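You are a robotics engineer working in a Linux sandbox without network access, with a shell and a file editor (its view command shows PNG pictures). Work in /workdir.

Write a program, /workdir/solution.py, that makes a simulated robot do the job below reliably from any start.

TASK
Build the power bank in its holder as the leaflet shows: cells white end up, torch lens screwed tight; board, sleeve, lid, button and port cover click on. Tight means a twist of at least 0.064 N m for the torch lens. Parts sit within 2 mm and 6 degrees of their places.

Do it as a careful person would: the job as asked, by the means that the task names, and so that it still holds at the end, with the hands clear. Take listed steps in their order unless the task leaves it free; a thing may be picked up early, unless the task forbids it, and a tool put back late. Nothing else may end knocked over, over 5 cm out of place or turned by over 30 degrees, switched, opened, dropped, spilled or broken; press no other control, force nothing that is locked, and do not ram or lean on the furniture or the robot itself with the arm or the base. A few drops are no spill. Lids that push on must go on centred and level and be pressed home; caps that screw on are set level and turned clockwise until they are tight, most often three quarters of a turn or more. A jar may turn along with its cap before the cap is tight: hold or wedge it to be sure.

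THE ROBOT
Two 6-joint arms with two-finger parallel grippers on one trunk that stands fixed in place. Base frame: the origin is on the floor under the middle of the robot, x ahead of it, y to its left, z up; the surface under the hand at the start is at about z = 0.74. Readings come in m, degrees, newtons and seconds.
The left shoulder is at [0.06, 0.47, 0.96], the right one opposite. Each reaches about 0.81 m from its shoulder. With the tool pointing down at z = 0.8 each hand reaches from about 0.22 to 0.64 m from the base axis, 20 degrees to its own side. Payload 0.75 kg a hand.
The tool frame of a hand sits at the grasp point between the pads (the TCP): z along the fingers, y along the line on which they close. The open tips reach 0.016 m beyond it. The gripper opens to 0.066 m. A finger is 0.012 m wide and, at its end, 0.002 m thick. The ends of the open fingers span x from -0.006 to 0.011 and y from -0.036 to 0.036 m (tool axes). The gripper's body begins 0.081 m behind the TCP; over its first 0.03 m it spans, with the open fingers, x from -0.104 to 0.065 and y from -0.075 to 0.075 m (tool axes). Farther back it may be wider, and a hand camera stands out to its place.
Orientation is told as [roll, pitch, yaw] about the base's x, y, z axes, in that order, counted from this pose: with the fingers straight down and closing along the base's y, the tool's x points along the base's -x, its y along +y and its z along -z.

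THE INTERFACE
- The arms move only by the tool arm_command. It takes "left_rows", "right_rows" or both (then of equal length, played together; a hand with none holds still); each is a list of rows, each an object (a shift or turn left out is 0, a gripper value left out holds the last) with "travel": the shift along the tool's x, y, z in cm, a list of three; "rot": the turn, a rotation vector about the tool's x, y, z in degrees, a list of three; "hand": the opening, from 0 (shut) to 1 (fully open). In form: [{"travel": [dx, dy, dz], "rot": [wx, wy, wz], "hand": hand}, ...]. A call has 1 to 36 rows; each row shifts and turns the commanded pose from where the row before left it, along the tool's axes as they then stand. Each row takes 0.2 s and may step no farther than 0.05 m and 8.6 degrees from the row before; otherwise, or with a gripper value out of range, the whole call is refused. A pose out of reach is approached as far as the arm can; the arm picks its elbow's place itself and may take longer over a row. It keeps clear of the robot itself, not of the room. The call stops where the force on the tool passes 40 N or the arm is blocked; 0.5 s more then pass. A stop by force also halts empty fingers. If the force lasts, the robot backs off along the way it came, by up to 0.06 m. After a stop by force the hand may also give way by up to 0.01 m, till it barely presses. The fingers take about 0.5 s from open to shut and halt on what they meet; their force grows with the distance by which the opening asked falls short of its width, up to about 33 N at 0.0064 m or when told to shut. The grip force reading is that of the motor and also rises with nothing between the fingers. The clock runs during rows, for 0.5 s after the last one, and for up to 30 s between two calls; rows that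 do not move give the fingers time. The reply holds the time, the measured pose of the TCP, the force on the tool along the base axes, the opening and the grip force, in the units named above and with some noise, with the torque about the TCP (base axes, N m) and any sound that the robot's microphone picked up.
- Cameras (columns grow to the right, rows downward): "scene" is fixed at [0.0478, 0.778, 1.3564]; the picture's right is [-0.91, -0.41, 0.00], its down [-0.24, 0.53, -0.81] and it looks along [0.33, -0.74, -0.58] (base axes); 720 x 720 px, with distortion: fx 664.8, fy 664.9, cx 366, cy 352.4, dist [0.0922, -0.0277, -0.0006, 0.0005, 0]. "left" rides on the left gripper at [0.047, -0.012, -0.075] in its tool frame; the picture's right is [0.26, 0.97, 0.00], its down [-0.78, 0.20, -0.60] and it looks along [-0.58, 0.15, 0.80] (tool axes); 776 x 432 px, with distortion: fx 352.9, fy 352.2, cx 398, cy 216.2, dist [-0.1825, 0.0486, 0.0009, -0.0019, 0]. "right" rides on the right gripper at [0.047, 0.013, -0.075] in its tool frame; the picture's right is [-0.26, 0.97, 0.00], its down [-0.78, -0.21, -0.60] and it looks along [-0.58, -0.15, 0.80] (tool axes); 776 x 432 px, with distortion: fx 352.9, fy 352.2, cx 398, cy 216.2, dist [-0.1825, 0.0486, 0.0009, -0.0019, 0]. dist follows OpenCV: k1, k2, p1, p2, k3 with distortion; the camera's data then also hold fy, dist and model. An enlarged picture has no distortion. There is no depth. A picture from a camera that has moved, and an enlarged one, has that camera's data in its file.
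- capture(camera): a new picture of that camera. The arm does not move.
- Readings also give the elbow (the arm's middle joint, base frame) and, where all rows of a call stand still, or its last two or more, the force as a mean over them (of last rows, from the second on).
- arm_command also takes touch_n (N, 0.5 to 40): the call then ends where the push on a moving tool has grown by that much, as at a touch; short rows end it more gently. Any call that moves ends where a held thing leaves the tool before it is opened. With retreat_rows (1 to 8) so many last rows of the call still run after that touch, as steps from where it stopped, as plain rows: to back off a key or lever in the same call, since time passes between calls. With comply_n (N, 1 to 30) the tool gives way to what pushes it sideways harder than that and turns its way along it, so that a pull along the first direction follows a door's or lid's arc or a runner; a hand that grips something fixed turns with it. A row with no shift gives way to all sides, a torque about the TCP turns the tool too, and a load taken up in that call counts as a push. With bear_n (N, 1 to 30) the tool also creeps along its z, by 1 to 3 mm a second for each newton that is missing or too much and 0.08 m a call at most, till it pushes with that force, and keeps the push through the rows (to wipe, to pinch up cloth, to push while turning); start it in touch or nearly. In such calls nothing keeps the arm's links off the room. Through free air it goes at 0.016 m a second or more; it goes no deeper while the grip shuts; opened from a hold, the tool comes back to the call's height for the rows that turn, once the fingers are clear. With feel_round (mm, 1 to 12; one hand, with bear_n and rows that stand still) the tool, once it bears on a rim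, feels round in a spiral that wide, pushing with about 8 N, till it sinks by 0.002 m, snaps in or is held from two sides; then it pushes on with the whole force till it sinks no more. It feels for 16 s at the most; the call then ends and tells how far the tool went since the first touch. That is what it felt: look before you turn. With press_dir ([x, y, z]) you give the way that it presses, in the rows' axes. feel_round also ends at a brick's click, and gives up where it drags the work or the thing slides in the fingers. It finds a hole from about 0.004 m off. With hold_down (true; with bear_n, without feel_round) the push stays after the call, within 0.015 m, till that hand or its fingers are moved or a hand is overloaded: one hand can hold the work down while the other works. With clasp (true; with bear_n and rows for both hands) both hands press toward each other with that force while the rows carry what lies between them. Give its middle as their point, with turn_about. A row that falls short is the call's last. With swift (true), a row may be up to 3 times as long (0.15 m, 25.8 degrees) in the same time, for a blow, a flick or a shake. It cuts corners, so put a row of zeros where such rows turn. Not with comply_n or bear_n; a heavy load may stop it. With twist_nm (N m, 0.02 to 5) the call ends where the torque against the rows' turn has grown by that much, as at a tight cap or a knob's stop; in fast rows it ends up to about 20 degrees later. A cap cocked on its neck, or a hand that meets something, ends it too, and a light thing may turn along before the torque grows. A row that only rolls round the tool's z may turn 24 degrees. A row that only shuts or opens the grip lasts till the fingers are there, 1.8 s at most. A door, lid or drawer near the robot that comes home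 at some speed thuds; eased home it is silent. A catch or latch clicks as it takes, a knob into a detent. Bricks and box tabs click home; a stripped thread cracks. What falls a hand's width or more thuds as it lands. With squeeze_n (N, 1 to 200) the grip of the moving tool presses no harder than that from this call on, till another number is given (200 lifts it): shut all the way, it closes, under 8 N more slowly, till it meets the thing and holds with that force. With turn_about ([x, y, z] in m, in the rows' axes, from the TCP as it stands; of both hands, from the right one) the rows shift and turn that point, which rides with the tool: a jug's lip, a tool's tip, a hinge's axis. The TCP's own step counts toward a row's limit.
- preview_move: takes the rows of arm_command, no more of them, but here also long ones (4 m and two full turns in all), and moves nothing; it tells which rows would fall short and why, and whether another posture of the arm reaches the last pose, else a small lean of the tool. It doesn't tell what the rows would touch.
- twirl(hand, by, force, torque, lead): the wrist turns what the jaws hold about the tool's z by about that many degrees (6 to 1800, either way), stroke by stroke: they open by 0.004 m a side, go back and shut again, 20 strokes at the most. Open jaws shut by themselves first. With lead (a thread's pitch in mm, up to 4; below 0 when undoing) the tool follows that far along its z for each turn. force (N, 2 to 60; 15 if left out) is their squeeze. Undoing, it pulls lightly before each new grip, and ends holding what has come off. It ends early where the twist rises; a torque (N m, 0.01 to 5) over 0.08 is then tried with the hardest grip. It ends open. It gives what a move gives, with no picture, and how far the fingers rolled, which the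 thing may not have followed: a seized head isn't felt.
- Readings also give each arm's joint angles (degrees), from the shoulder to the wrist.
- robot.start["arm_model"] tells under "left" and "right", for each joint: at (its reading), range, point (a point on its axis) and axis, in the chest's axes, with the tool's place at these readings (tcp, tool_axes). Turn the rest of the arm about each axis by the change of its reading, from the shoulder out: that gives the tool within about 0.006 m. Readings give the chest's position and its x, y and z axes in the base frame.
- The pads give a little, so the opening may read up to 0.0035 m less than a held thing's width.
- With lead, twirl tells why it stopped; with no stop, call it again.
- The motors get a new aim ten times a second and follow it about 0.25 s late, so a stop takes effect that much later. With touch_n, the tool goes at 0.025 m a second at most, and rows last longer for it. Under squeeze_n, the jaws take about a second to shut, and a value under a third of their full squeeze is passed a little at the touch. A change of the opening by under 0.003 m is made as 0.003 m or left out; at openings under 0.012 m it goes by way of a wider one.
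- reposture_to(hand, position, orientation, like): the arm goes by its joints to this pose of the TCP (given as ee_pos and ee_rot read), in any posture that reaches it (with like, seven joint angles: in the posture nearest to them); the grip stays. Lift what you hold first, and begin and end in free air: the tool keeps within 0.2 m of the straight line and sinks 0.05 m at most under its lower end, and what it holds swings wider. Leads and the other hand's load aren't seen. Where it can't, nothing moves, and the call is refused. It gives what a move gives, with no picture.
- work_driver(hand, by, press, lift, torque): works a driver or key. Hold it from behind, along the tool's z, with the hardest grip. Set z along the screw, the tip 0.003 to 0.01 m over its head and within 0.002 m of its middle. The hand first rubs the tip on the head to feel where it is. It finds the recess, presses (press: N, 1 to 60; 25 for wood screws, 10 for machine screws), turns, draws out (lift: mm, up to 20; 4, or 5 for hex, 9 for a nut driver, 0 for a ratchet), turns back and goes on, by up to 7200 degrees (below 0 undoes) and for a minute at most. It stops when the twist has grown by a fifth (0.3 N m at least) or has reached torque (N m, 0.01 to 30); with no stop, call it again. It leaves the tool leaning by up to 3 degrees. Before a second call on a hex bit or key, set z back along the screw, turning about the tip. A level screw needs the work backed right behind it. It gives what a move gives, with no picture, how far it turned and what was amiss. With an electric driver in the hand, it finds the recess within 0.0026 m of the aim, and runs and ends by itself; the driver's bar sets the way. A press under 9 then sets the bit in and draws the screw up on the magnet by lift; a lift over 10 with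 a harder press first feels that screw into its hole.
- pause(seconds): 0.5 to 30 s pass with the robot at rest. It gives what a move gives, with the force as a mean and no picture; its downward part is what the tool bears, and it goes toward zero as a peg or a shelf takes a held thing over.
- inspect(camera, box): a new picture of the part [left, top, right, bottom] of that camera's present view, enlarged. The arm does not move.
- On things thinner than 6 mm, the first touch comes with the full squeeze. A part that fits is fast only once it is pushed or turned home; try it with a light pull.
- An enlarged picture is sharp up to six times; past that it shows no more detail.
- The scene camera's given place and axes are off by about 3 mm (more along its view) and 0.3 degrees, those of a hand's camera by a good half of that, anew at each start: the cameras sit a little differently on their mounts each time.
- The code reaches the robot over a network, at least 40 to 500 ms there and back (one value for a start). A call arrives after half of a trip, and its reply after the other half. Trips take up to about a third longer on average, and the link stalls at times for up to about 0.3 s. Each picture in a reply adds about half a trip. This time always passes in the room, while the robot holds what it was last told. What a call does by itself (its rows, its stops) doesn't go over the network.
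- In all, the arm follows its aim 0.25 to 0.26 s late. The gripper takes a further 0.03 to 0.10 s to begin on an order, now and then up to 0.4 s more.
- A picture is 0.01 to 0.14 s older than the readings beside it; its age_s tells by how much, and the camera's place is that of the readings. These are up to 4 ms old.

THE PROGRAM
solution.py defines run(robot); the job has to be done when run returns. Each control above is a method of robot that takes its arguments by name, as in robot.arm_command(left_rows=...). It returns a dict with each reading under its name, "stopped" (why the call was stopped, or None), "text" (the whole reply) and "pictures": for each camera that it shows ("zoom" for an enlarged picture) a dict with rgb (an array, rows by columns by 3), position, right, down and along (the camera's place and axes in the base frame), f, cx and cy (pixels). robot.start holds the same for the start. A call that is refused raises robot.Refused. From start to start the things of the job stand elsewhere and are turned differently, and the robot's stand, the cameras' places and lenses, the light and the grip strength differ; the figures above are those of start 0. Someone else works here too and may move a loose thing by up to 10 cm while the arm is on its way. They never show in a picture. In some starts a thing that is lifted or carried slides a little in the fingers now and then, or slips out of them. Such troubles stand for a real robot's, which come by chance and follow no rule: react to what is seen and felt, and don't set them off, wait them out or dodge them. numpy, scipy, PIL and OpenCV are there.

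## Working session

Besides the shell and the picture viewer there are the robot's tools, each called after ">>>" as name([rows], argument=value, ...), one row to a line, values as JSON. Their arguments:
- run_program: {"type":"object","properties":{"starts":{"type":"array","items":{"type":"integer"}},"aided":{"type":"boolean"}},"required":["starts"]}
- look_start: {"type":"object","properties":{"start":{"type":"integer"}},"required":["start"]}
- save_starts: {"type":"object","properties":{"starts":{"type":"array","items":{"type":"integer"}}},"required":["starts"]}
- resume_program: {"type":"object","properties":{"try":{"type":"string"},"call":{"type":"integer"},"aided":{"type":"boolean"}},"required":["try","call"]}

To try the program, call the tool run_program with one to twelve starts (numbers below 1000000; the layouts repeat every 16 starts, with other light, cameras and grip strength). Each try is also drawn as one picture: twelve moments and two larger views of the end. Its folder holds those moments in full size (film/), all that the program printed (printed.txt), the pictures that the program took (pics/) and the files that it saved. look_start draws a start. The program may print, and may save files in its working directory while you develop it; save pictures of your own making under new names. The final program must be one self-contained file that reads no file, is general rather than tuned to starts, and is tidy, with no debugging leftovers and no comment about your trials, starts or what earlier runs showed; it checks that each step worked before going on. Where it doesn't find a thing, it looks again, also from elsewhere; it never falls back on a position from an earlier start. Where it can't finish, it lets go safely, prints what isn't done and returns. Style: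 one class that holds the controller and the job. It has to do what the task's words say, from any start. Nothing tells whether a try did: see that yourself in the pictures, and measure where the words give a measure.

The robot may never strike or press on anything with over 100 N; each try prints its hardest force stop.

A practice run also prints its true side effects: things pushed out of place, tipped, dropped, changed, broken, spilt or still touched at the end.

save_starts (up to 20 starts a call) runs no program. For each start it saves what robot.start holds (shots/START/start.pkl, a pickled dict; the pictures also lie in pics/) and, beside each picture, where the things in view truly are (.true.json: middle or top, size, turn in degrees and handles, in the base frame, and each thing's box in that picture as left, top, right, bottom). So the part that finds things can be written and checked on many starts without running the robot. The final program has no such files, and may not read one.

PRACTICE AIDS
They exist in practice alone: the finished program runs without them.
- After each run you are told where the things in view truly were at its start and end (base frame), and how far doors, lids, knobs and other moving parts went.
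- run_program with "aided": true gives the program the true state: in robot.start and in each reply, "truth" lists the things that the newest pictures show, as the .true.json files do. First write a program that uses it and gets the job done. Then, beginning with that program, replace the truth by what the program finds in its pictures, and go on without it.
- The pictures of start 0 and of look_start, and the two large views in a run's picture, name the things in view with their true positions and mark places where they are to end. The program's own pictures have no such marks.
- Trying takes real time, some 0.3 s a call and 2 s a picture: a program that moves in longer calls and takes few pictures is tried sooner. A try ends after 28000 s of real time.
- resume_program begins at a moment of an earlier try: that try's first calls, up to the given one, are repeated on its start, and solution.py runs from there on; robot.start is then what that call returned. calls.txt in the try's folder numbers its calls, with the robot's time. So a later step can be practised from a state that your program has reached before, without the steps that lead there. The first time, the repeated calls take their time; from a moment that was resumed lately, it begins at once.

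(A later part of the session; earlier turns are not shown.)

```bash
cd /workdir; ls; wc -l src/*.py dev/shapes2.py; cat mk.sh; cat src/a_geom.py src/b_shapes.py
```

```text
__pycache__
dev
mk.sh
old
pics
runs
shots
solution.py
src
start0
   202 src/a_geom.py
   100 src/b_shapes.py
   279 src/c_vision.py
   140 src/d_parts.py
   151 src/e_find.py
   548 src/f_main.py
   558 src/g_job.py
    43 dev/shapes2.py
  2021 total
#!/bin/bash
# usage: mk.sh dev/files...
cd /workdir; cat src/a_geom.py src/b_shapes.py dev/shapes2.py src/c_vision.py src/d_parts.py $(ls src/e_*.py 2>/dev/null) src/f_main.py src/g_job.py "$@" > solution.py; python3 -m py_compile solution.py
"""Builds the power bank in its holder, steering both arms by what their cameras see."""
from functools import cache
from types import SimpleNamespace as Record

import cv2
import numpy as np
from scipy.ndimage import map_coordinates, uniform_filter

MM = 0.001
DEG = np.pi / 180
HANDS = ("left", "right")
DOWN = np.diag([-1.0, 1.0, -1.0])
UP = np.array([0.0, 0.0, 1.0])


# ---------------------------------------------------------------- poses

def rotation(vector):
    return cv2.Rodrigues(np.asarray(vector, float))[0]


def rotation_vector(R):
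    half = 0.5 * np.array([R[2, 1] - R[1, 2], R[0, 2] - R[2, 0], R[1, 0] - R[0, 1]])
    sine, cosine = np.linalg.norm(half), (np.trace(R) - 1) / 2
    if sine < 1e-6:
        return half if cosine > 0 else cv2.Rodrigues(np.ascontiguousarray(R))[0].ravel()
    return half * np.arctan2(sine, cosine) / sine


def rot_x(a):
    c, s = np.cos(a), np.sin(a)
    return np.array([[1, 0, 0], [0, c, -s], [0, s, c]])


def rot_y(a):
    c, s = np.cos(a), np.sin(a)
    return np.array([[c, 0, s], [0, 1, 0], [-s, 0, c]])


def rot_z(a):
    c, s = np.cos(a), np.sin(a)
    return np.array([[c, -s, 0], [s, c, 0], [0, 0, 1]])


def pose(R=None, p=(0, 0, 0)):
    T = np.eye(4)
    if R is not None:
        T[:3, :3] = R
    T[:3, 3] = p
    return T


def flat_pose(x, y, z, yaw=0.0):
    return pose(rot_z(yaw), (x, y, z))


def inverse(T):
    return pose(T[:3, :3].T, -T[:3, :3].T @ T[:3, 3])


def apply(T, points):
    return np.asarray(points) @ T[:3, :3].T + T[:3, 3]


def shifted(T, by):
    return pose(T[:3, :3], T[:3, 3] + by)


def nudged(T, twist):
    """T shifted by twist[:3] and turned about its own origin by twist[3:], both in the outer axes."""
    return pose(rotation(twist[3:]) @ T[:3, :3], T[:3, 3] + twist[:3])


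def difference(A, B):
    """The twist that nudges B to A."""
    return np.r_[A[:3, 3] - B[:3, 3], rotation_vector(A[:3, :3] @ B[:3, :3].T)]


def lever(origin, point):
    """Turns a twist about one point into the same motion told about another."""
    L = np.eye(6)
    L[:3, 3:] = -skew(point - origin)
    return L


def turned_axes(T):
    """Turns a twist in T's axes into one in the outer axes."""
    return np.kron(np.eye(2), T[:3, :3])


def spread_of(shift, turn):
    """The covariance of a twist from its standard deviations in mm and degrees."""
    return np.diag(np.r_[np.broadcast_to(shift, 3) * MM, np.broadcast_to(turn, 3) * DEG] ** 2)


def yaw_of(T):
    return np.arctan2(T[1, 0], T[0, 0])


def tilt_of(T):
    return np.arccos(np.clip(T[2, 2], -1, 1))


def wrap(angle, period=2 * np.pi):
    return (angle + period / 2) % period - period / 2


def unit(v):
    v = np.asarray(v, float)
    return v / np.maximum(np.linalg.norm(v, axis=-1, keepdims=True), 1e-12)


def skew(v):
    return np.array([[0, -v[2], v[1]], [v[2], 0, -v[0]], [-v[1], v[0], 0]])


def orthonormal(R):
    u, _, vt = np.linalg.svd(R)
    return u @ vt


def between(A, B, step, turn):
    """Poses on the straight way from A to B, A left out."""
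    d = difference(B, A)
    n = int(max(1, np.ceil(np.linalg.norm(d[:3]) / step), np.ceil(np.linalg.norm(d[3:]) / turn)))
    return [nudged(A, d * k / n) for k in range(1, n + 1)]


# ---------------------------------------------------------------- kinematics

UPPER_ARM = np.array([0.05955, 0.0, 0.30])
FOREARM = 0.30
WRIST = 0.19974
LONGEST = 0.603
JOINT_LOW = np.array([-175, -104, 2, -175, -105, -175]) * DEG
JOINT_HIGH = np.array([175, 70, 178, 175, 126, 175]) * DEG


def forward(shoulder, q):
    """The tool's pose, and the axis of each joint with a point on it."""
    R1 = rot_z(q[0])
    R2 = R1 @ rot_y(q[1])
    R3 = R2 @ rot_y(q[2])
    R4 = R3 @ rot_z(q[3])
    R5 = R4 @ rot_y(q[4])
    elbow = shoulder + R2 @ UPPER_ARM
    wrist = elbow + FOREARM * R3[:, 2]
    axes = np.array([UP, R1[:, 1], R1[:, 1], R3[:, 2], R4[:, 1], R5[:, 2]])
    points = np.array([shoulder, shoulder, elbow, wrist, wrist, wrist])
    return pose(R5 @ rot_z(q[5]), wrist + WRIST * R5[:, 2]), axes, points


def jacobian(shoulder, q, at=None):
    """How a point that rides with the tool (the TCP if none is given) shifts and turns with each joint."""
    T, axes, points = forward(shoulder, q)
    return np.vstack([np.cross(axes, (T[:3, 3] if at is None else at) - points).T, axes.T])


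def spare_reach(shoulder, wrist):
    """How much farther out the wrist could go at its height before the elbow is straight or the shoulder at its stop."""
    w = wrist - shoulder
    out, _, up = rot_y(JOINT_HIGH[1] - 0.7 * DEG) @ UPPER_ARM
    straight = np.sqrt(np.maximum(LONGEST ** 2 - w[..., 2] ** 2, 0.01))
    stopped = out + np.sqrt(np.maximum(FOREARM ** 2 - np.minimum(w[..., 2] - up, 0) ** 2, 0))
    return np.minimum(straight, stopped) - np.hypot(w[..., 0], w[..., 1])


def wrist_of(T):
    return T[..., :3, 3] - WRIST * T[..., :3, 2]


def drawn_in(shoulder, T, spare=0.0):
    """T shifted level toward the shoulder till so much reach is to spare."""
    return shifted(T, unit((wrist_of(T) - shoulder) * (1, 1, 0)) * min(spare_reach(shoulder, wrist_of(T)) - spare, 0))


def joints_for(shoulder, T):
    """The elbow-up joint angles for a tool pose; for one out of reach, those of the stretched arm."""
    w = wrist_of(T) - shoulder
    upper, offset = np.linalg.norm(UPPER_ARM), np.arctan2(UPPER_ARM[0], UPPER_ARM[2])
    bend = np.arccos(np.clip((w @ w - upper ** 2 - FOREARM ** 2) / (2 * upper * FOREARM), -1, 1))
    lean = np.arctan2(np.hypot(w[0], w[1]), w[2]) - np.arctan2(FOREARM * np.sin(bend), upper + FOREARM * np.cos(bend))
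    waist = np.arctan2(w[1], w[0])
    R = (rot_z(waist) @ rot_y(lean + bend)).T @ T[:3, :3]
    return np.array([waist, lean - offset, bend + offset, np.arctan2(R[1, 2], R[0, 2]),
                     np.arccos(np.clip(R[2, 2], -1, 1)), np.arctan2(R[2, 1], -R[2, 0])])


def read_pose(reply, hand):
    roll, pitch, yaw = np.array(reply[hand + "_ee_rot"]) * DEG
    return pose(rot_z(yaw) @ rot_y(pitch) @ rot_x(roll) @ DOWN, reply[hand + "_ee_pos"])


def read_angles(T):
    """A tool's orientation as the robot tells it."""
    R = T[:3, :3] @ DOWN
    return (np.array([np.arctan2(R[2, 1], R[2, 2]), -np.arcsin(R[2, 0]), yaw_of(R)]) / DEG).tolist()


def camera_pose(picture):
    return pose(orthonormal(np.array([picture["right"], picture["down"], picture["along"]], float).T), picture["position"])


# ---------------------------------------------------------------- shapes
# A shape is a list of pieces, in mm, with its origin under its middle and x along its length.
# An edge carries a tint: weights of log R, G, B that give more on its inner side than on its outer,
# or just something else if the tint is EITHER.

BRIGHT, DARK = (0.33, 0.34, 0.33), (-0.33, -0.34, -0.33)
RED, UNRED = (1, -1, 0), (-1, 1, 0)
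BLUE, UNBLUE = (-1, 0, 1), (1, 0, -1)
EITHER = (0.25, 0.5, 0.25)
GREEN, YELLOW, PALE, NAVY = (-1, 1, 0), (0.5, 0.5, -1), (0, 0, 1), (-0.8, -0.3, 0.4)


def oblong(length, width, corner=0.0, at=(0, 0), step=2.0):
    """Points and outward normals along the straight sides of a rectangle."""
    points, normals = [], []
    for normal, offset, span in (((1, 0), length, width), ((-1, 0), length, width),
                                 ((0, 1), width, length), ((0, -1), width, length)):
        half = span / 2 - corner - 0.8
        along = np.linspace(-half, half, max(2, int(round(span / step - 0.1))))
        points.append(np.array(normal) * offset / 2 + np.outer(along, normal[::-1]) + at)
        normals.append(np.tile(normal, (len(along), 1)))
    return np.vstack(points), np.vstack(normals).astype(float)


def circles(diameter, places=((0, 0),), count=20, gap=0.0):
    """Points and outward normals round circles, leaving out what lies within gap of their x axis."""
    angle = (np.arange(count) + 0.5) * 2 * np.pi / count
    normals = np.c_[np.cos(angle), np.sin(angle)]
    normals = normals[np.abs(normals[:, 1]) >= gap]
    return np.vstack([normals * diameter / 2 + p for p in places]), np.tile(normals, (len(places), 1))


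def raised(xy, z):
    return np.c_[xy, np.full(len(xy), float(z))]


def top_edge(loop, z, outline, crease=None):
    """The edge of a top face: outline where the side face is hidden, crease where it shows."""
    side = raised(loop[1], 0)
    return Record(kind="edge", point=raised(loop[0], z) * MM, out=side, face=np.tile(UP, (len(side), 1)),
                  other=side, tints=(outline, crease))


def hole_edge(loop, z, near, far):
    """The edge of an opening in a top face: near where its wall is hidden, far where the wall shows."""
    edge = top_edge(loop, z, near, far)
    edge.other = -edge.out
    return edge


def marking(loop, z, tint):
    return top_edge(loop, z, tint, tint)


def foot_edge(loop, z, tint):
    side = raised(loop[1], 0)
    down = np.tile(-UP, (len(side), 1))
    return Record(kind="edge", point=raised(loop[0], z) * MM, out=down, face=side, other=down, tints=(tint, None))


def turned_in(loop):
    return loop[0], -loop[1]


def flanks(diameter, low, high, tint, places=((0, 0),), step=2.0):
    """The outline of upright cylinders, which depends on the view."""
    heights = np.linspace(low, high, max(2, int(round((high - low) / step - 0.1))))
    return Record(kind="flank", axis=np.array([(x, y, z) for x, y in places for z in heights]) * MM,
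                  radius=diameter / 2 * MM, tints=(tint, None))


def corners(length, width, corner=0.0):
    return [(sx * (length / 2 - corner), sy * (width / 2 - corner)) for sx, sy in ((1, 1), (-1, 1), (-1, -1), (1, -1))]


def prism(normals, offsets, low, high, at):
    normals = np.vstack([raised(normals, 0), UP, -UP])
    return Record(kind="solid", normals=normals, offsets=(np.r_[offsets, high, -low] + normals[:, :2] @ at) * MM)


def block(length, width, low, high, corner=0.0, at=(0, 0)):
    angle = np.arange(8) * np.pi / 4
    normals = np.c_[np.cos(angle), np.sin(angle)]
    return prism(normals, np.abs(normals) @ (length / 2 - corner, width / 2 - corner) + corner, low, high, at)


def walls(length, width, low, high, thick, corner=0.0):
    return ([block(length - corner, thick, low, high, at=(0, side * (width - thick) / 2)) for side in (1, -1)]
            + [block(thick, width - corner, low, high, at=(side * (length - thick) / 2, 0)) for side in (1, -1)])


def drum(diameter, low, high, at=(0, 0)):
    angle = np.arange(16) * np.pi / 8
    return prism(np.c_[np.cos(angle), np.sin(angle)], np.full(16, 0.49 * diameter), low, high, at)


def hole_places(pitch=21.0):
    return [(i * pitch, j * pitch) for j in (0.5, -0.5) for i in range(-2, 3)]
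```

```bash
cd /workdir; cat src/c_vision.py src/d_parts.py
```

```text
# ---------------------------------------------------------------- fitting shapes to pictures

EDGE_NOISE, EDGE_BLOAT = 0.7, 0.25
WIDE_SEARCH = 0.008


def make_view(picture, screens):
    """A picture with the solids (camera axes) that block its sight."""
    rgb = np.ascontiguousarray(picture["rgb"], np.uint8)
    return Record(rgb=rgb, f=np.array([picture["f"], picture.get("fy", picture["f"])]),
                  centre=np.array([picture["cx"], picture["cy"]]), dist=np.array(picture.get("dist", np.zeros(5)), float),
                  size=np.array(rgb.shape[1::-1]), pose=None, screens=screens, tones=None)


def to_pixels(view, local):
    """Pixels of points in the camera's axes; those outside the lens's field land far outside the picture."""
    xy = local[..., :2] / np.maximum(local[..., 2:], 1e-4)
    x, y = xy[..., 0], xy[..., 1]
    k1, k2, p1, p2, k3 = view.dist
    r = np.minimum(x * x + y * y, 3.0)
    gain = 1 + r * (k1 + r * (k2 + r * k3))
    bent = np.stack([x * gain + 2 * p1 * x * y + p2 * (r + 2 * x * x), y * gain + p1 * (r + 2 * y * y) + 2 * p2 * x * y], -1)
    return np.clip(bent * view.f + view.centre, -9999, 9999)


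def to_rays(view, pixels):
    """The directions of pixels in the camera's axes."""
    rays = np.concatenate([(pixels - view.centre) / view.f, np.ones(pixels.shape[:-1] + (1,))], -1)
    for _ in range(12):
        rays[..., :2] += (pixels - to_pixels(view, rays)) / view.f
    return unit(rays)


def project(view, points):
    return to_pixels(view, apply(inverse(view.pose), points))


def in_picture(view, pixels, border=2):
    return ((pixels >= border) & (pixels <= view.size - 1 - border)).all(-1)


def sample(image, pixels):
    flat = pixels.reshape(-1, 2).astype(np.float32)
    columns = 512
    grid = np.zeros((-(-len(flat) // columns) * columns or columns, 2), np.float32)
    grid[:len(flat)] = flat
    out = cv2.remap(image, grid.reshape(-1, columns, 2), None, cv2.INTER_LINEAR, borderMode=cv2.BORDER_REPLICATE)
    return out.reshape(len(grid), -1)[:len(flat)].reshape(pixels.shape[:-1] + image.shape[2:])


def placed_solids(body, grow=0.0):
    R, p = body.pose[:3, :3], body.pose[:3, 3]
    return [(s.normals @ R.T, s.offsets + grow + s.normals @ R.T @ p) for s in body.shape if s.kind == "solid"]


def clearance(points, solids):
    """About how far the nearest point stays from the solids; below 0 where one is inside."""
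    return min([(points @ normals.T - offsets).max(1).min() for normals, offsets in solids], default=1.0)


def blocked(points, eye, solids):
    """Whether the line from each point to the eye passes through one of the convex solids."""
    hidden = np.zeros(len(points), bool)
    for normals, offsets in solids:
        start, end = points @ normals.T - offsets, normals @ eye - offsets
        near = ~((start > 0) & (end > 0)).any(1) & ~hidden
        if near.any():
            start = start[near]
            with np.errstate(divide="ignore", invalid="ignore"):
                t = start / (start - end)
            hidden[near] = np.where(start > 0, t, 0).max(1) < np.where(end > 0, t, 1).min(1)
    return hidden


def out_of_sight(view, points, solids):
    return blocked(points, view.pose[:3, 3], solids) | blocked(apply(inverse(view.pose), points), np.zeros(3), view.screens)


def outline(view, body, others=()):
    """The points of a body's edges that the other solids leave in view, with their pixels, outward directions and tints."""
    eye = apply(inverse(body.pose), view.pose[:3, 3])
    found = []
    for number, piece in enumerate(body.shape):
        if piece.kind == "edge":
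            sight = unit(eye - piece.point)
            facing, other = (sight * piece.face).sum(1) > 0.04, (sight * piece.other).sum(1) > 0
            for crease, tint in enumerate(piece.tints):
                rows = np.flatnonzero(facing & (other == bool(crease)))
                if tint is not None and len(rows):
                    found.append((piece.point[rows], piece.out[rows], np.cross(piece.face[rows], piece.out[rows]), tint, number, rows))
        elif piece.kind == "flank":
            toward = raised((eye - piece.axis)[:, :2], 0)
            cosine = np.minimum(piece.radius / np.linalg.norm(toward, axis=1, keepdims=True), 1)
            for sign in (1, -1):
                out = unit(toward) * cosine + sign * np.cross(UP, unit(toward)) * np.sqrt(1 - cosine ** 2)
                rows = np.flatnonzero((cosine[:, 0] < 0.8) & ((out * np.sign(piece.axis))[:, :2] > -0.05).all(1))
                if len(rows):
                    found.append(((piece.axis + piece.radius * out)[rows], out[rows], np.tile(UP, (len(rows), 1)), piece.tints[0], number, rows))
    if not found:
        return None
    local, out, along = (np.vstack([f[k] for f in found]) for k in range(3))
    tint = np.vstack([np.tile(f[3], (len(f[0]), 1)) for f in found]).astype(np.float32)
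    piece = np.concatenate([np.full(len(f[0]), f[4]) for f in found])
    row = np.concatenate([f[5] for f in found])
    points = apply(body.pose, local)
    pixels = project(view, points)
    keep = ~blocked(points, view.pose[:3, 3], placed_solids(body, -0.2 * MM))
    whole = keep.sum()
    keep &= in_picture(view, pixels, 4)
    keep[keep] = ~out_of_sight(view, points[keep], others)
    if not keep.any():
        return None
    local, out, along, pixels = local[keep], out[keep], along[keep], pixels[keep]
    tangent = unit(project(view, apply(body.pose, local + 1e-5 * along)) - pixels)
    normal = np.c_[-tangent[:, 1], tangent[:, 0]]
    normal *= np.sign((normal * (project(view, apply(body.pose, local + 1e-5 * out)) - pixels)).sum(1))[:, None]
    return Record(local=local, pixels=pixels, normal=normal, tint=tint[keep], piece=piece[keep], row=row[keep], out=out, whole=whole)


def find_edges(view, edges, reach):
    """How far along its normal each edge truly lies, in pixels, and how sure that is (0 to 1)."""
    steps = np.arange(-np.ceil(reach) - 2, np.ceil(reach) + 2.1, 0.5)
    tangent = np.c_[-edges.normal[:, 1], edges.normal[:, 0]]
    line = edges.pixels[:, None] + steps[:, None] * edges.normal[:, None]
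    profile = sum(sample(view.rgb, line + k * tangent[:, None]).astype(np.float32) for k in (-1, 0, 1)) / 3
    level = (np.log(profile + 12) * edges.tint[:, None]).sum(-1)
    drop = level[:, :-4] - level[:, 4:]
    drop = np.where((edges.tint == EITHER).all(1, keepdims=True), np.abs(drop), drop)
    peak = (drop[:, 1:-1] >= drop[:, :-2]) & (drop[:, 1:-1] > drop[:, 2:])
    merit = np.where(peak, np.sqrt(np.clip(drop[:, 1:-1], 0, 0.6)), 0) * np.exp(-0.5 * (steps[3:-3] / (0.7 * reach)) ** 2)
    rows = np.arange(len(profile))
    best = merit.argmax(1) + 1
    change = profile[:, :-4] - profile[:, 4:]
    slope = (change * change[rows, best][:, None]).sum(-1)
    around = np.clip(best[:, None] + np.arange(-1, 2), 1, slope.shape[1] - 2)
    top = around[rows, slope[rows[:, None], around].argmax(1)]
    a, b, c = (slope[rows, top + k] for k in (-1, 0, 1))
    offset = steps[top + 2] + 0.5 * np.clip(0.5 * (c - a) / np.maximum(2 * b - a - c, 1e-6), -1, 1)
    return offset, np.clip((drop[rows, best] - 0.03) / 0.07, 0, 1) * (merit.max(1) > 0)


def edge_motion(view, points, normal):
    """How each edge moves along its normal, in pixels, as its point shifts along the outer axes."""
    pixels = project(view, points)
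    return np.stack([((project(view, points + 1e-6 * e) - pixels) * normal).sum(1) * 1e6 for e in np.eye(3)], 1)


def fit(view, body, others, expected, spread, reaches=(5, 3, 2)):
    """Moves a body from where it stands till its edges lie on those in the picture.

    Gives its pose and covariance, how many edge points are in sight and the share of them that was found.
    """
    body = Record(shape=body.shape, pose=body.pose)
    firmness = np.linalg.inv(spread)
    for reach in reaches:
        edges = outline(view, body, others)
        if edges is None:
            return Record(pose=expected, twist=np.zeros(6), surprise=0.0, spread=spread, count=0, whole=1, share=0.0)
        offset, sure = find_edges(view, edges, reach)
        goal = (edges.pixels * edges.normal).sum(1) + offset
        groups = (edges.piece[:, None] == np.unique(edges.piece)).astype(float)
        bloat = np.zeros(groups.shape[1])
        for scale in (0.6 * reach, 0.4 * reach, 0.3 * reach):
            points = apply(body.pose, edges.local)
            miss = goal - (project(view, points) * edges.normal).sum(1)
            motion = edge_motion(view, points, edges.normal)
            J = np.c_[motion, np.cross(points - body.pose[:3, 3], motion)]
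            for _ in range(2):
                left = miss - groups @ bloat
                weight = sure / (1 + (left / scale) ** 2) ** 2 / EDGE_NOISE ** 2
                hold = weight @ groups + 1 / EDGE_BLOAT ** 2
                bloat = (weight * miss) @ groups / hold
            shared = (J * weight[:, None]).T @ groups
            H = (J * weight[:, None]).T @ J - (shared / hold) @ shared.T + firmness
            pull = J.T @ (weight * miss) - shared @ bloat + firmness @ difference(expected, body.pose)
            body.pose = nudged(body.pose, np.linalg.solve(H, pull))
    twist = difference(body.pose, expected)
    return Record(pose=body.pose, twist=twist, surprise=twist @ firmness @ twist, spread=np.linalg.inv(H), count=len(left),
                  whole=edges.whole, share=((sure > 0.3) & (np.abs(left) < 1.0)).mean())


def shift_scores(view, edges, radius):
    """How well the edges lie on the picture's for each shift of up to radius pixels."""
    pixels = np.round(edges.pixels).astype(int)
    low, high = np.maximum(pixels.min(0) - radius - 5, 0), pixels.max(0) + radius + 6
    logs = np.log(view.rgb[low[1]:high[1], low[0]:high[0]] + np.float32(12))
    score = np.zeros((2 * radius + 1, 2 * radius + 1), np.float32)
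    for tint in np.unique(edges.tint, axis=0):
        level = cv2.GaussianBlur(cv2.transform(logs, tint[None]), (0, 0), 0.8)
        dx, dy = cv2.Sobel(level, cv2.CV_32F, 1, 0) / 8, cv2.Sobel(level, cv2.CV_32F, 0, 1) / 8
        soft = np.sqrt(dx ** 2 + dy ** 2 + 0.04 ** 2)
        slope = cv2.copyMakeBorder(cv2.GaussianBlur(cv2.merge([dx / soft, dy / soft]), (0, 0), 1.5), *[radius] * 4, cv2.BORDER_CONSTANT, value=0)
        rows = (edges.tint == tint).all(1)
        for (u, v), normal in zip(pixels[rows] - low, edges.normal[rows].astype(np.float32)):
            rise = slope[v:v + 2 * radius + 1, u:u + 2 * radius + 1] @ normal
            score += np.abs(rise) if tuple(tint) == EITHER else -rise
    return score / (len(pixels) + 5)


def rough_fits(view, body, others, spread):
    """The few poses, within the given spread, at which the body's edges lie about on those in the picture."""
    turn = np.sqrt(spread[5, 5])
    steps = int(2.2 * turn / (4 * DEG))
    peaks = []
    for angle in np.arange(-steps, steps + 1) * 4 * DEG:
        guess = Record(shape=body.shape, pose=nudged(body.pose, spread[5] / spread[5, 5] * angle))
        edges = outline(view, guess, others)
        if edges is None:
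            continue
        rest = spread - np.outer(spread[5], spread[5]) / (spread[5, 5] + (2 * DEG) ** 2)
        middle = apply(guess.pose, edges.local.mean(0))
        J = edge_motion(view, np.array([middle, middle]), np.eye(2)) @ lever(guess.pose[:3, 3], middle)[:3]
        scatter = J @ rest @ J.T + np.eye(2)
        radius = int(min(3.5 * np.sqrt(np.linalg.eigvalsh(scatter)[1]), 90))
        if radius < 6 and not steps:
            break
        shifts = np.stack(np.meshgrid(*[np.arange(-radius, radius + 1.0)] * 2), -1)
        surprise = (shifts @ np.linalg.inv(scatter) * shifts).sum(-1) + (angle / turn) ** 2
        score = shift_scores(view, edges, radius) * np.exp(-0.02 * surprise)
        for _ in range(3 if np.trace(spread[:3, :3]) > WIDE_SEARCH ** 2 else 1):
            shift = shifts.reshape(-1, 2)[score.argmax()]
            peaks.append((score.max(), nudged(guess.pose, rest @ J.T @ np.linalg.solve(scatter, shift))))
            score[np.linalg.norm(shifts - shift, axis=-1) < 8] = -1
    poses = []
    for score, T in sorted(peaks, key=lambda peak: -peak[0]):
        if score > 0.65 * max(peak[0] for peak in peaks) and all(np.linalg.norm((T - P)[:3, 3]) > WIDE_SEARCH for P in poses):
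            poses.append(T)
    return poses[:3] or [body.pose]


# ---------------------------------------------------------------- the gripper

TIP = 0.016
TIP_MIDDLE = np.array([0.0025, 0.0, TIP])
TIP_HALF_WIDTH = 0.0055
FULL_OPENING = 0.066


def finger_solids(opening, grow=1.5 * MM):
    """Each finger as two convex solids in the tool's axes."""
    solids = []
    for sign in (1, -1):
        for planes in (
                [((0, 0, 1), (0, 0, TIP)), ((0, 0, -1), (0, 0, -0.081)),
                 ((0, -1, -0.07), (0, 1.0 * MM, TIP)), ((0, 1, 0.45), (0, 1.2 * MM, TIP)), ((0, 1, 0), (0, 0.026, 0)),
                 ((1, 0, 0.30), (0.008, 0, TIP)), ((-1, 0, 0.30), (-0.003, 0, TIP))],
                [((0, 0, 1), (0, 0, -0.038)), ((0, 0, -1), (0, 0, -0.081)), ((0, -1, 0), (0, 0.009, 0)),
                 ((0, 1, 0), (0, 0.026, 0)), ((1, 0, 0), (0.032, 0, 0)), ((1, 0, 0.9), (0.024, 0, -0.038)),
                 ((-1, 0, 0), (-0.030, 0, 0))]):
            normals = unit([n for n, _ in planes]) * (1, sign, 1)
            points = (np.array([p for _, p in planes]) + (0, opening / 2, 0)) * (1, sign, 1)
            solids.append((normals, (normals * points).sum(1) + grow))
    return solids


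def finger_screens(opening, mount):
    return [(n @ mount[:3, :3], d - n @ mount[:3, 3]) for n, d in finger_solids(opening)]


def finger_points(opening):
    points = []
    for back in (0, 0.004, 0.009, 0.015, 0.023, 0.032, 0.043, 0.055, 0.07, 0.085):
        half, thick = min(TIP_HALF_WIDTH + 0.29 * back + 0.008 * (back > 0.06), 0.031), min(0.002 + 0.42 * back, 0.026)
        points += [(TIP_MIDDLE[0] + x * half, side * (opening / 2 + y), TIP - back)
                   for x in (-1, 0, 1) for y in (0, thick) for side in (1, -1)]
    return np.array(points)


def grid_points(xs, ys, zs):
    return np.stack(np.meshgrid(xs, ys, zs), -1).reshape(-1, 3) * MM


BODY_POINTS = np.vstack([
    grid_points((-25, 0, 25), np.linspace(-76, 76, 11), (-81, -112)),
    grid_points((36, 52, 68), (-30, -15, 0, 15, 30), (-70, -88, -106)),
    grid_points((-50, -68, -86, -104), (-24, -8, 8, 24), (-102,)),
    grid_points((-115,), (-24, -8, 8, 24), (-125, -150, -175)),
    grid_points((-45, 45), (-40, 0, 40), (-130, -165, -200, -240))])


# ---------------------------------------------------------------- the parts

LEANS = tuple(range(-48, 49, 8))


def grip_site(width, tip, low, top, slides=(0,), at=(0, 0), turn=0.0, cost=0.0, room=9, precise=True, leeway=2, leans=LEANS):
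    """Where a part can be held, in mm and degrees.

    tip is the fingertips' height, low the lowest that a leaning tip may come, top that of the faces held, slides are shifts
    along them, room is how much wider the fingers open, leeway is how far off they may be in height, and a site that isn't
    precise serves only to fetch the part.
    """
    return Record(width=width * MM, tip=tip * MM, low=low * MM, top=top * MM, slides=np.array(slides) * MM, at=np.array(at) * MM,
                  turn=turn * DEG, cost=cost, room=room * MM, precise=precise, leeway=leeway, leans=np.array(leans) * DEG)


ROUND = 24
LONG = (0, -15, 15, -30, 30, -42, 42)
KINDS = {
    "holder": Record(size=(160, 91, 17.5), turns=2, sites=[]),
    "rack": Record(size=(184, 76, 17), turns=2, sites=[]),
    "blue": Record(size=(106, 43, 2), turns=2, sites=[grip_site(43, -0.8, -4, 1.3, LONG + (-47, 47), leeway=0.8)]),
    "deep": Record(size=(107, 44, 24), turns=2, sites=[grip_site(44, 14, 10, 24, LONG + (-47, 47))]),
    "cell": Record(size=(18, 18, 65), turns=ROUND, sites=[
        grip_site(18, 55, 46, 65, leans=range(-64, 65, 8)),
        grip_site(18, 36, 0, 65, cost=-8, precise=False, leans=(-120, -105, -90, -75, 75, 90, 105, 120))]),
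    "shallow": Record(size=(107, 44, 11), turns=2, sites=[grip_site(44, 4, 1.5, 11, LONG)]),
    "red": Record(size=(100, 38, 10), turns=2, sites=[
        grip_site(11.5, 4.5, 3, 10, (0, -5, 5), leeway=1), grip_site(23.5, 4.5, 3, 10, turn=90, cost=0.5, leeway=1)]),
    "board": Record(size=(96, 38, 14), turns=1, sites=[
        grip_site(38, 2.5, 1.2, 5.7, LONG, leeway=1), grip_site(20, 8, 6.8, 14, at=(35, 0), turn=90, cost=5, room=7, precise=False, leeway=1),
        *[grip_site(14, 7, 6.3, 10, at=(-38, 0), turn=turn, cost=7, precise=False, leeway=1) for turn in (30, 60, 90, 120, 150)]]),
    "sleeve": Record(size=(114, 51, 82), turns=2, sites=[
        grip_site(51.3, 70, 61, 82, LONG), grip_site(1.6, 70, 61, 82, (0, -10, 10), (56.2, 0), 90, 6, 14, False)]),
    "lid": Record(size=(114, 51, 22), turns=1, sites=[grip_site(51.3, 9, 6, 16, LONG)]),
    "lens": Record(size=(27, 27, 12), turns=ROUND, sites=[grip_site(27, 5, 3.5, 12, leeway=1.2)]),
    "button": Record(size=(13, 13, 9), turns=ROUND, sites=[grip_site(12.8, 5, 4.2, 9, room=7, leeway=0.8)]),
    "cover": Record(size=(28, 20, 8), turns=2, sites=[grip_site(20.2, 5.2, 4.5, 8.3, leeway=0.8), grip_site(28, 5.2, 4.5, 8.3, turn=90, cost=0.3, leeway=0.8)]),
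}
FINGER_FACE = np.array([(x * (TIP_HALF_WIDTH + 0.29 * back), 0, -back) for x in np.linspace(-1, 1, 21) for back in np.arange(0, 0.0085, 0.0005)])


@cache
def grips_of(kind):
    """The ways to hold a part: the tool's pose in the part's axes, the middle and width of what is held, and a cost."""
    grips = []
    for site in KINDS[kind].sites:
        for side in (0, np.pi) if KINDS[kind].turns == 1 or site.at.any() else (0,):
            for lean in site.leans:
                R = rot_z(site.turn + side) @ DOWN @ rot_y(lean)
                height = max(site.tip, site.low + TIP_HALF_WIDTH * abs(np.sin(lean)))
                face = FINGER_FACE @ R.T + height * UP
                touching = face[face[:, 2] < site.top].mean(0)
                for slide in site.slides:
                    middle = np.r_[site.at + slide * rot_z(site.turn)[:2, 0], touching[2]]
                    tip = middle - touching + height * UP
                    grips.append(Record(pose=pose(R, tip - R @ TIP_MIDDLE), width=site.width, opening=site.width + site.room,
                                        lean=lean, middle=middle, precise=site.precise, leeway=site.leeway,
                                        cost=site.cost + (abs(lean - 5 * DEG) / (24 * DEG)) ** 2 + (slide / 0.025) ** 2))
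    return grips


@cache
def holds_of(kind):
    """The tool's poses for each grip, by the part's symmetries."""
    return np.array([[turn @ grip.pose for turn in symmetries(kind)] for grip in grips_of(kind)])


def symmetries(kind):
    return [flat_pose(0, 0, 0, 2 * np.pi * k / KINDS[kind].turns) for k in range(KINDS[kind].turns)]


def likest(kind, where, hold, like):
    """The pose of a hold on a part, in the symmetric way that is most like a given pose."""
    best = min((where @ turn @ hold for turn in symmetries(kind)), key=lambda T: np.linalg.norm(difference(T, like)[3:]))
    if KINDS[kind].turns == ROUND:
        best = where @ flat_pose(0, 0, 0, difference(like, best)[3:] @ where[:3, 2]) @ inverse(where) @ best
    return best


def middle_of(kind, where):
    return apply(where, (0, 0, KINDS[kind].size[2] * MM / 2))


def fallen(thing):
    return tilt_of(thing.pose) > 10 * DEG


def hull_points(kind):
    length, width, height = KINDS[kind].size
    if KINDS[kind].turns == ROUND:
        ring = circles(width, count=8)[0]
    else:
        ring = oblong(length, width, -0.8, step=13)[0]
    return np.vstack([raised(ring, z) for z in np.linspace(0, height, 2 + int(height // 25))]) * MM


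def fixtures_round(holder):
    """The leaflet that leans behind the holder and the wall behind that, as solids."""
    facing = flat_pose(*holder[:3, 3], wrap(yaw_of(holder) + np.pi / 2, np.pi))
    leaflet = Record(kind="solid", normals=np.array([rot_y(30 * DEG) @ (-1, 0, 0), (0, 1, 0), (0, -1, 0), UP]),
                     offsets=np.array([-0.114 * np.cos(30 * DEG), 0.218, 0.218, 0.27]))
    wall = Record(kind="solid", normals=np.array([[-1.0, 0, 0]]), offsets=np.array([-0.31]))
    return placed_solids(Record(shape=[leaflet, wall], pose=facing))


def recipe(slack, rims=(), seat=None, leave=0.0, force=0, spot=None, cants=(0,)):
    """How a part is set in its place, by heights above that place in mm.

    slack is how well it has to be lined up (mm level, mm up, degrees of tilt and of turn), rims are where it has to find
    an opening, seat holds the heights at which it stands beside and in a close fit, and leave is where it is let go.
    force snaps it home, if need be pressing on spot, and cants are the tilts toward the robot at which it still goes in.
    """
    return Record(slack=slack, rims=[rim * MM for rim in rims], seat=seat and np.array(seat) * MM, leave=leave * MM,
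                  top=max(*rims, *(seat or (0,)), leave) * MM, force=force, spot=spot and np.array(spot) * MM, cants=cants, cant=0.0)


RECIPES = {
    "table": recipe((3, 2, 1.5, 4), seat=(0, 0)),
    "blue": recipe((0.4, 1.5, 0.8, 0.3), leave=13, cants=(0, 4, 8)),
    "deep": recipe((0.35, 1, 0.6, 0.25), rims=[7], cants=(0, 4, 7)),
    "cell": recipe((0.5, 1.2, 1, 10), rims=[23.5], leave=12),
    "shallow": recipe((0.45, 1, 0.6, 0.3), rims=[7.5], leave=-2),
    "red": recipe((0.5, 1, 0.8, 0.5), seat=(1, 1)),
    "board": recipe((0.5, 1, 0.8, 0.6), seat=(4.1, 0.8), force=32, spot=(4, 0, 11)),
    "sleeve": recipe((0.6, 1.2, 0.6, 0.5), rims=[67, 22], seat=(5.7, 1.5), force=32),
    "lid": recipe((0.6, 1, 0.6, 0.5), seat=(4.2, 1.2), force=32, spot=(5, 0, 16)),
    "lens": recipe((0.6, 1, 1, 10), seat=(6.8, 3.8)),
    "cover": recipe((0.5, 1, 1, 1.2), seat=(5.2, 1.5), leave=2.5, force=26, spot=(0, 0, 8.3)),
    "button": recipe((0.5, 1, 1, 10), seat=(4, 1.2), leave=2, force=26, spot=(0, 0, 9)),
}

# The leaflet's steps: each part, what it is set on, and where on that (mm).
STEPS = ([("blue", "holder", (0, 0, 9)), ("deep", "holder", (0, 0, 10.2))]
         + [("cell", "deep", (x, y, 0.5)) for x, y in sorted(hole_places(), key=lambda p: (-p[1], -p[0]))]
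         + [("shallow", "deep", (0, 0, 57.2)), ("red", "shallow", (0, 0, 9)), ("board", "red", (0, 0, 5.7)),
            ("sleeve", "holder", (0, 0, 12)), ("lid", "sleeve", (0, 0, 76)),
            ("lens", "lid", (-38, 0, 16)), ("cover", "lid", (35, 0, 10.8)), ("button", "lid", (-12, 0, 12))])
```

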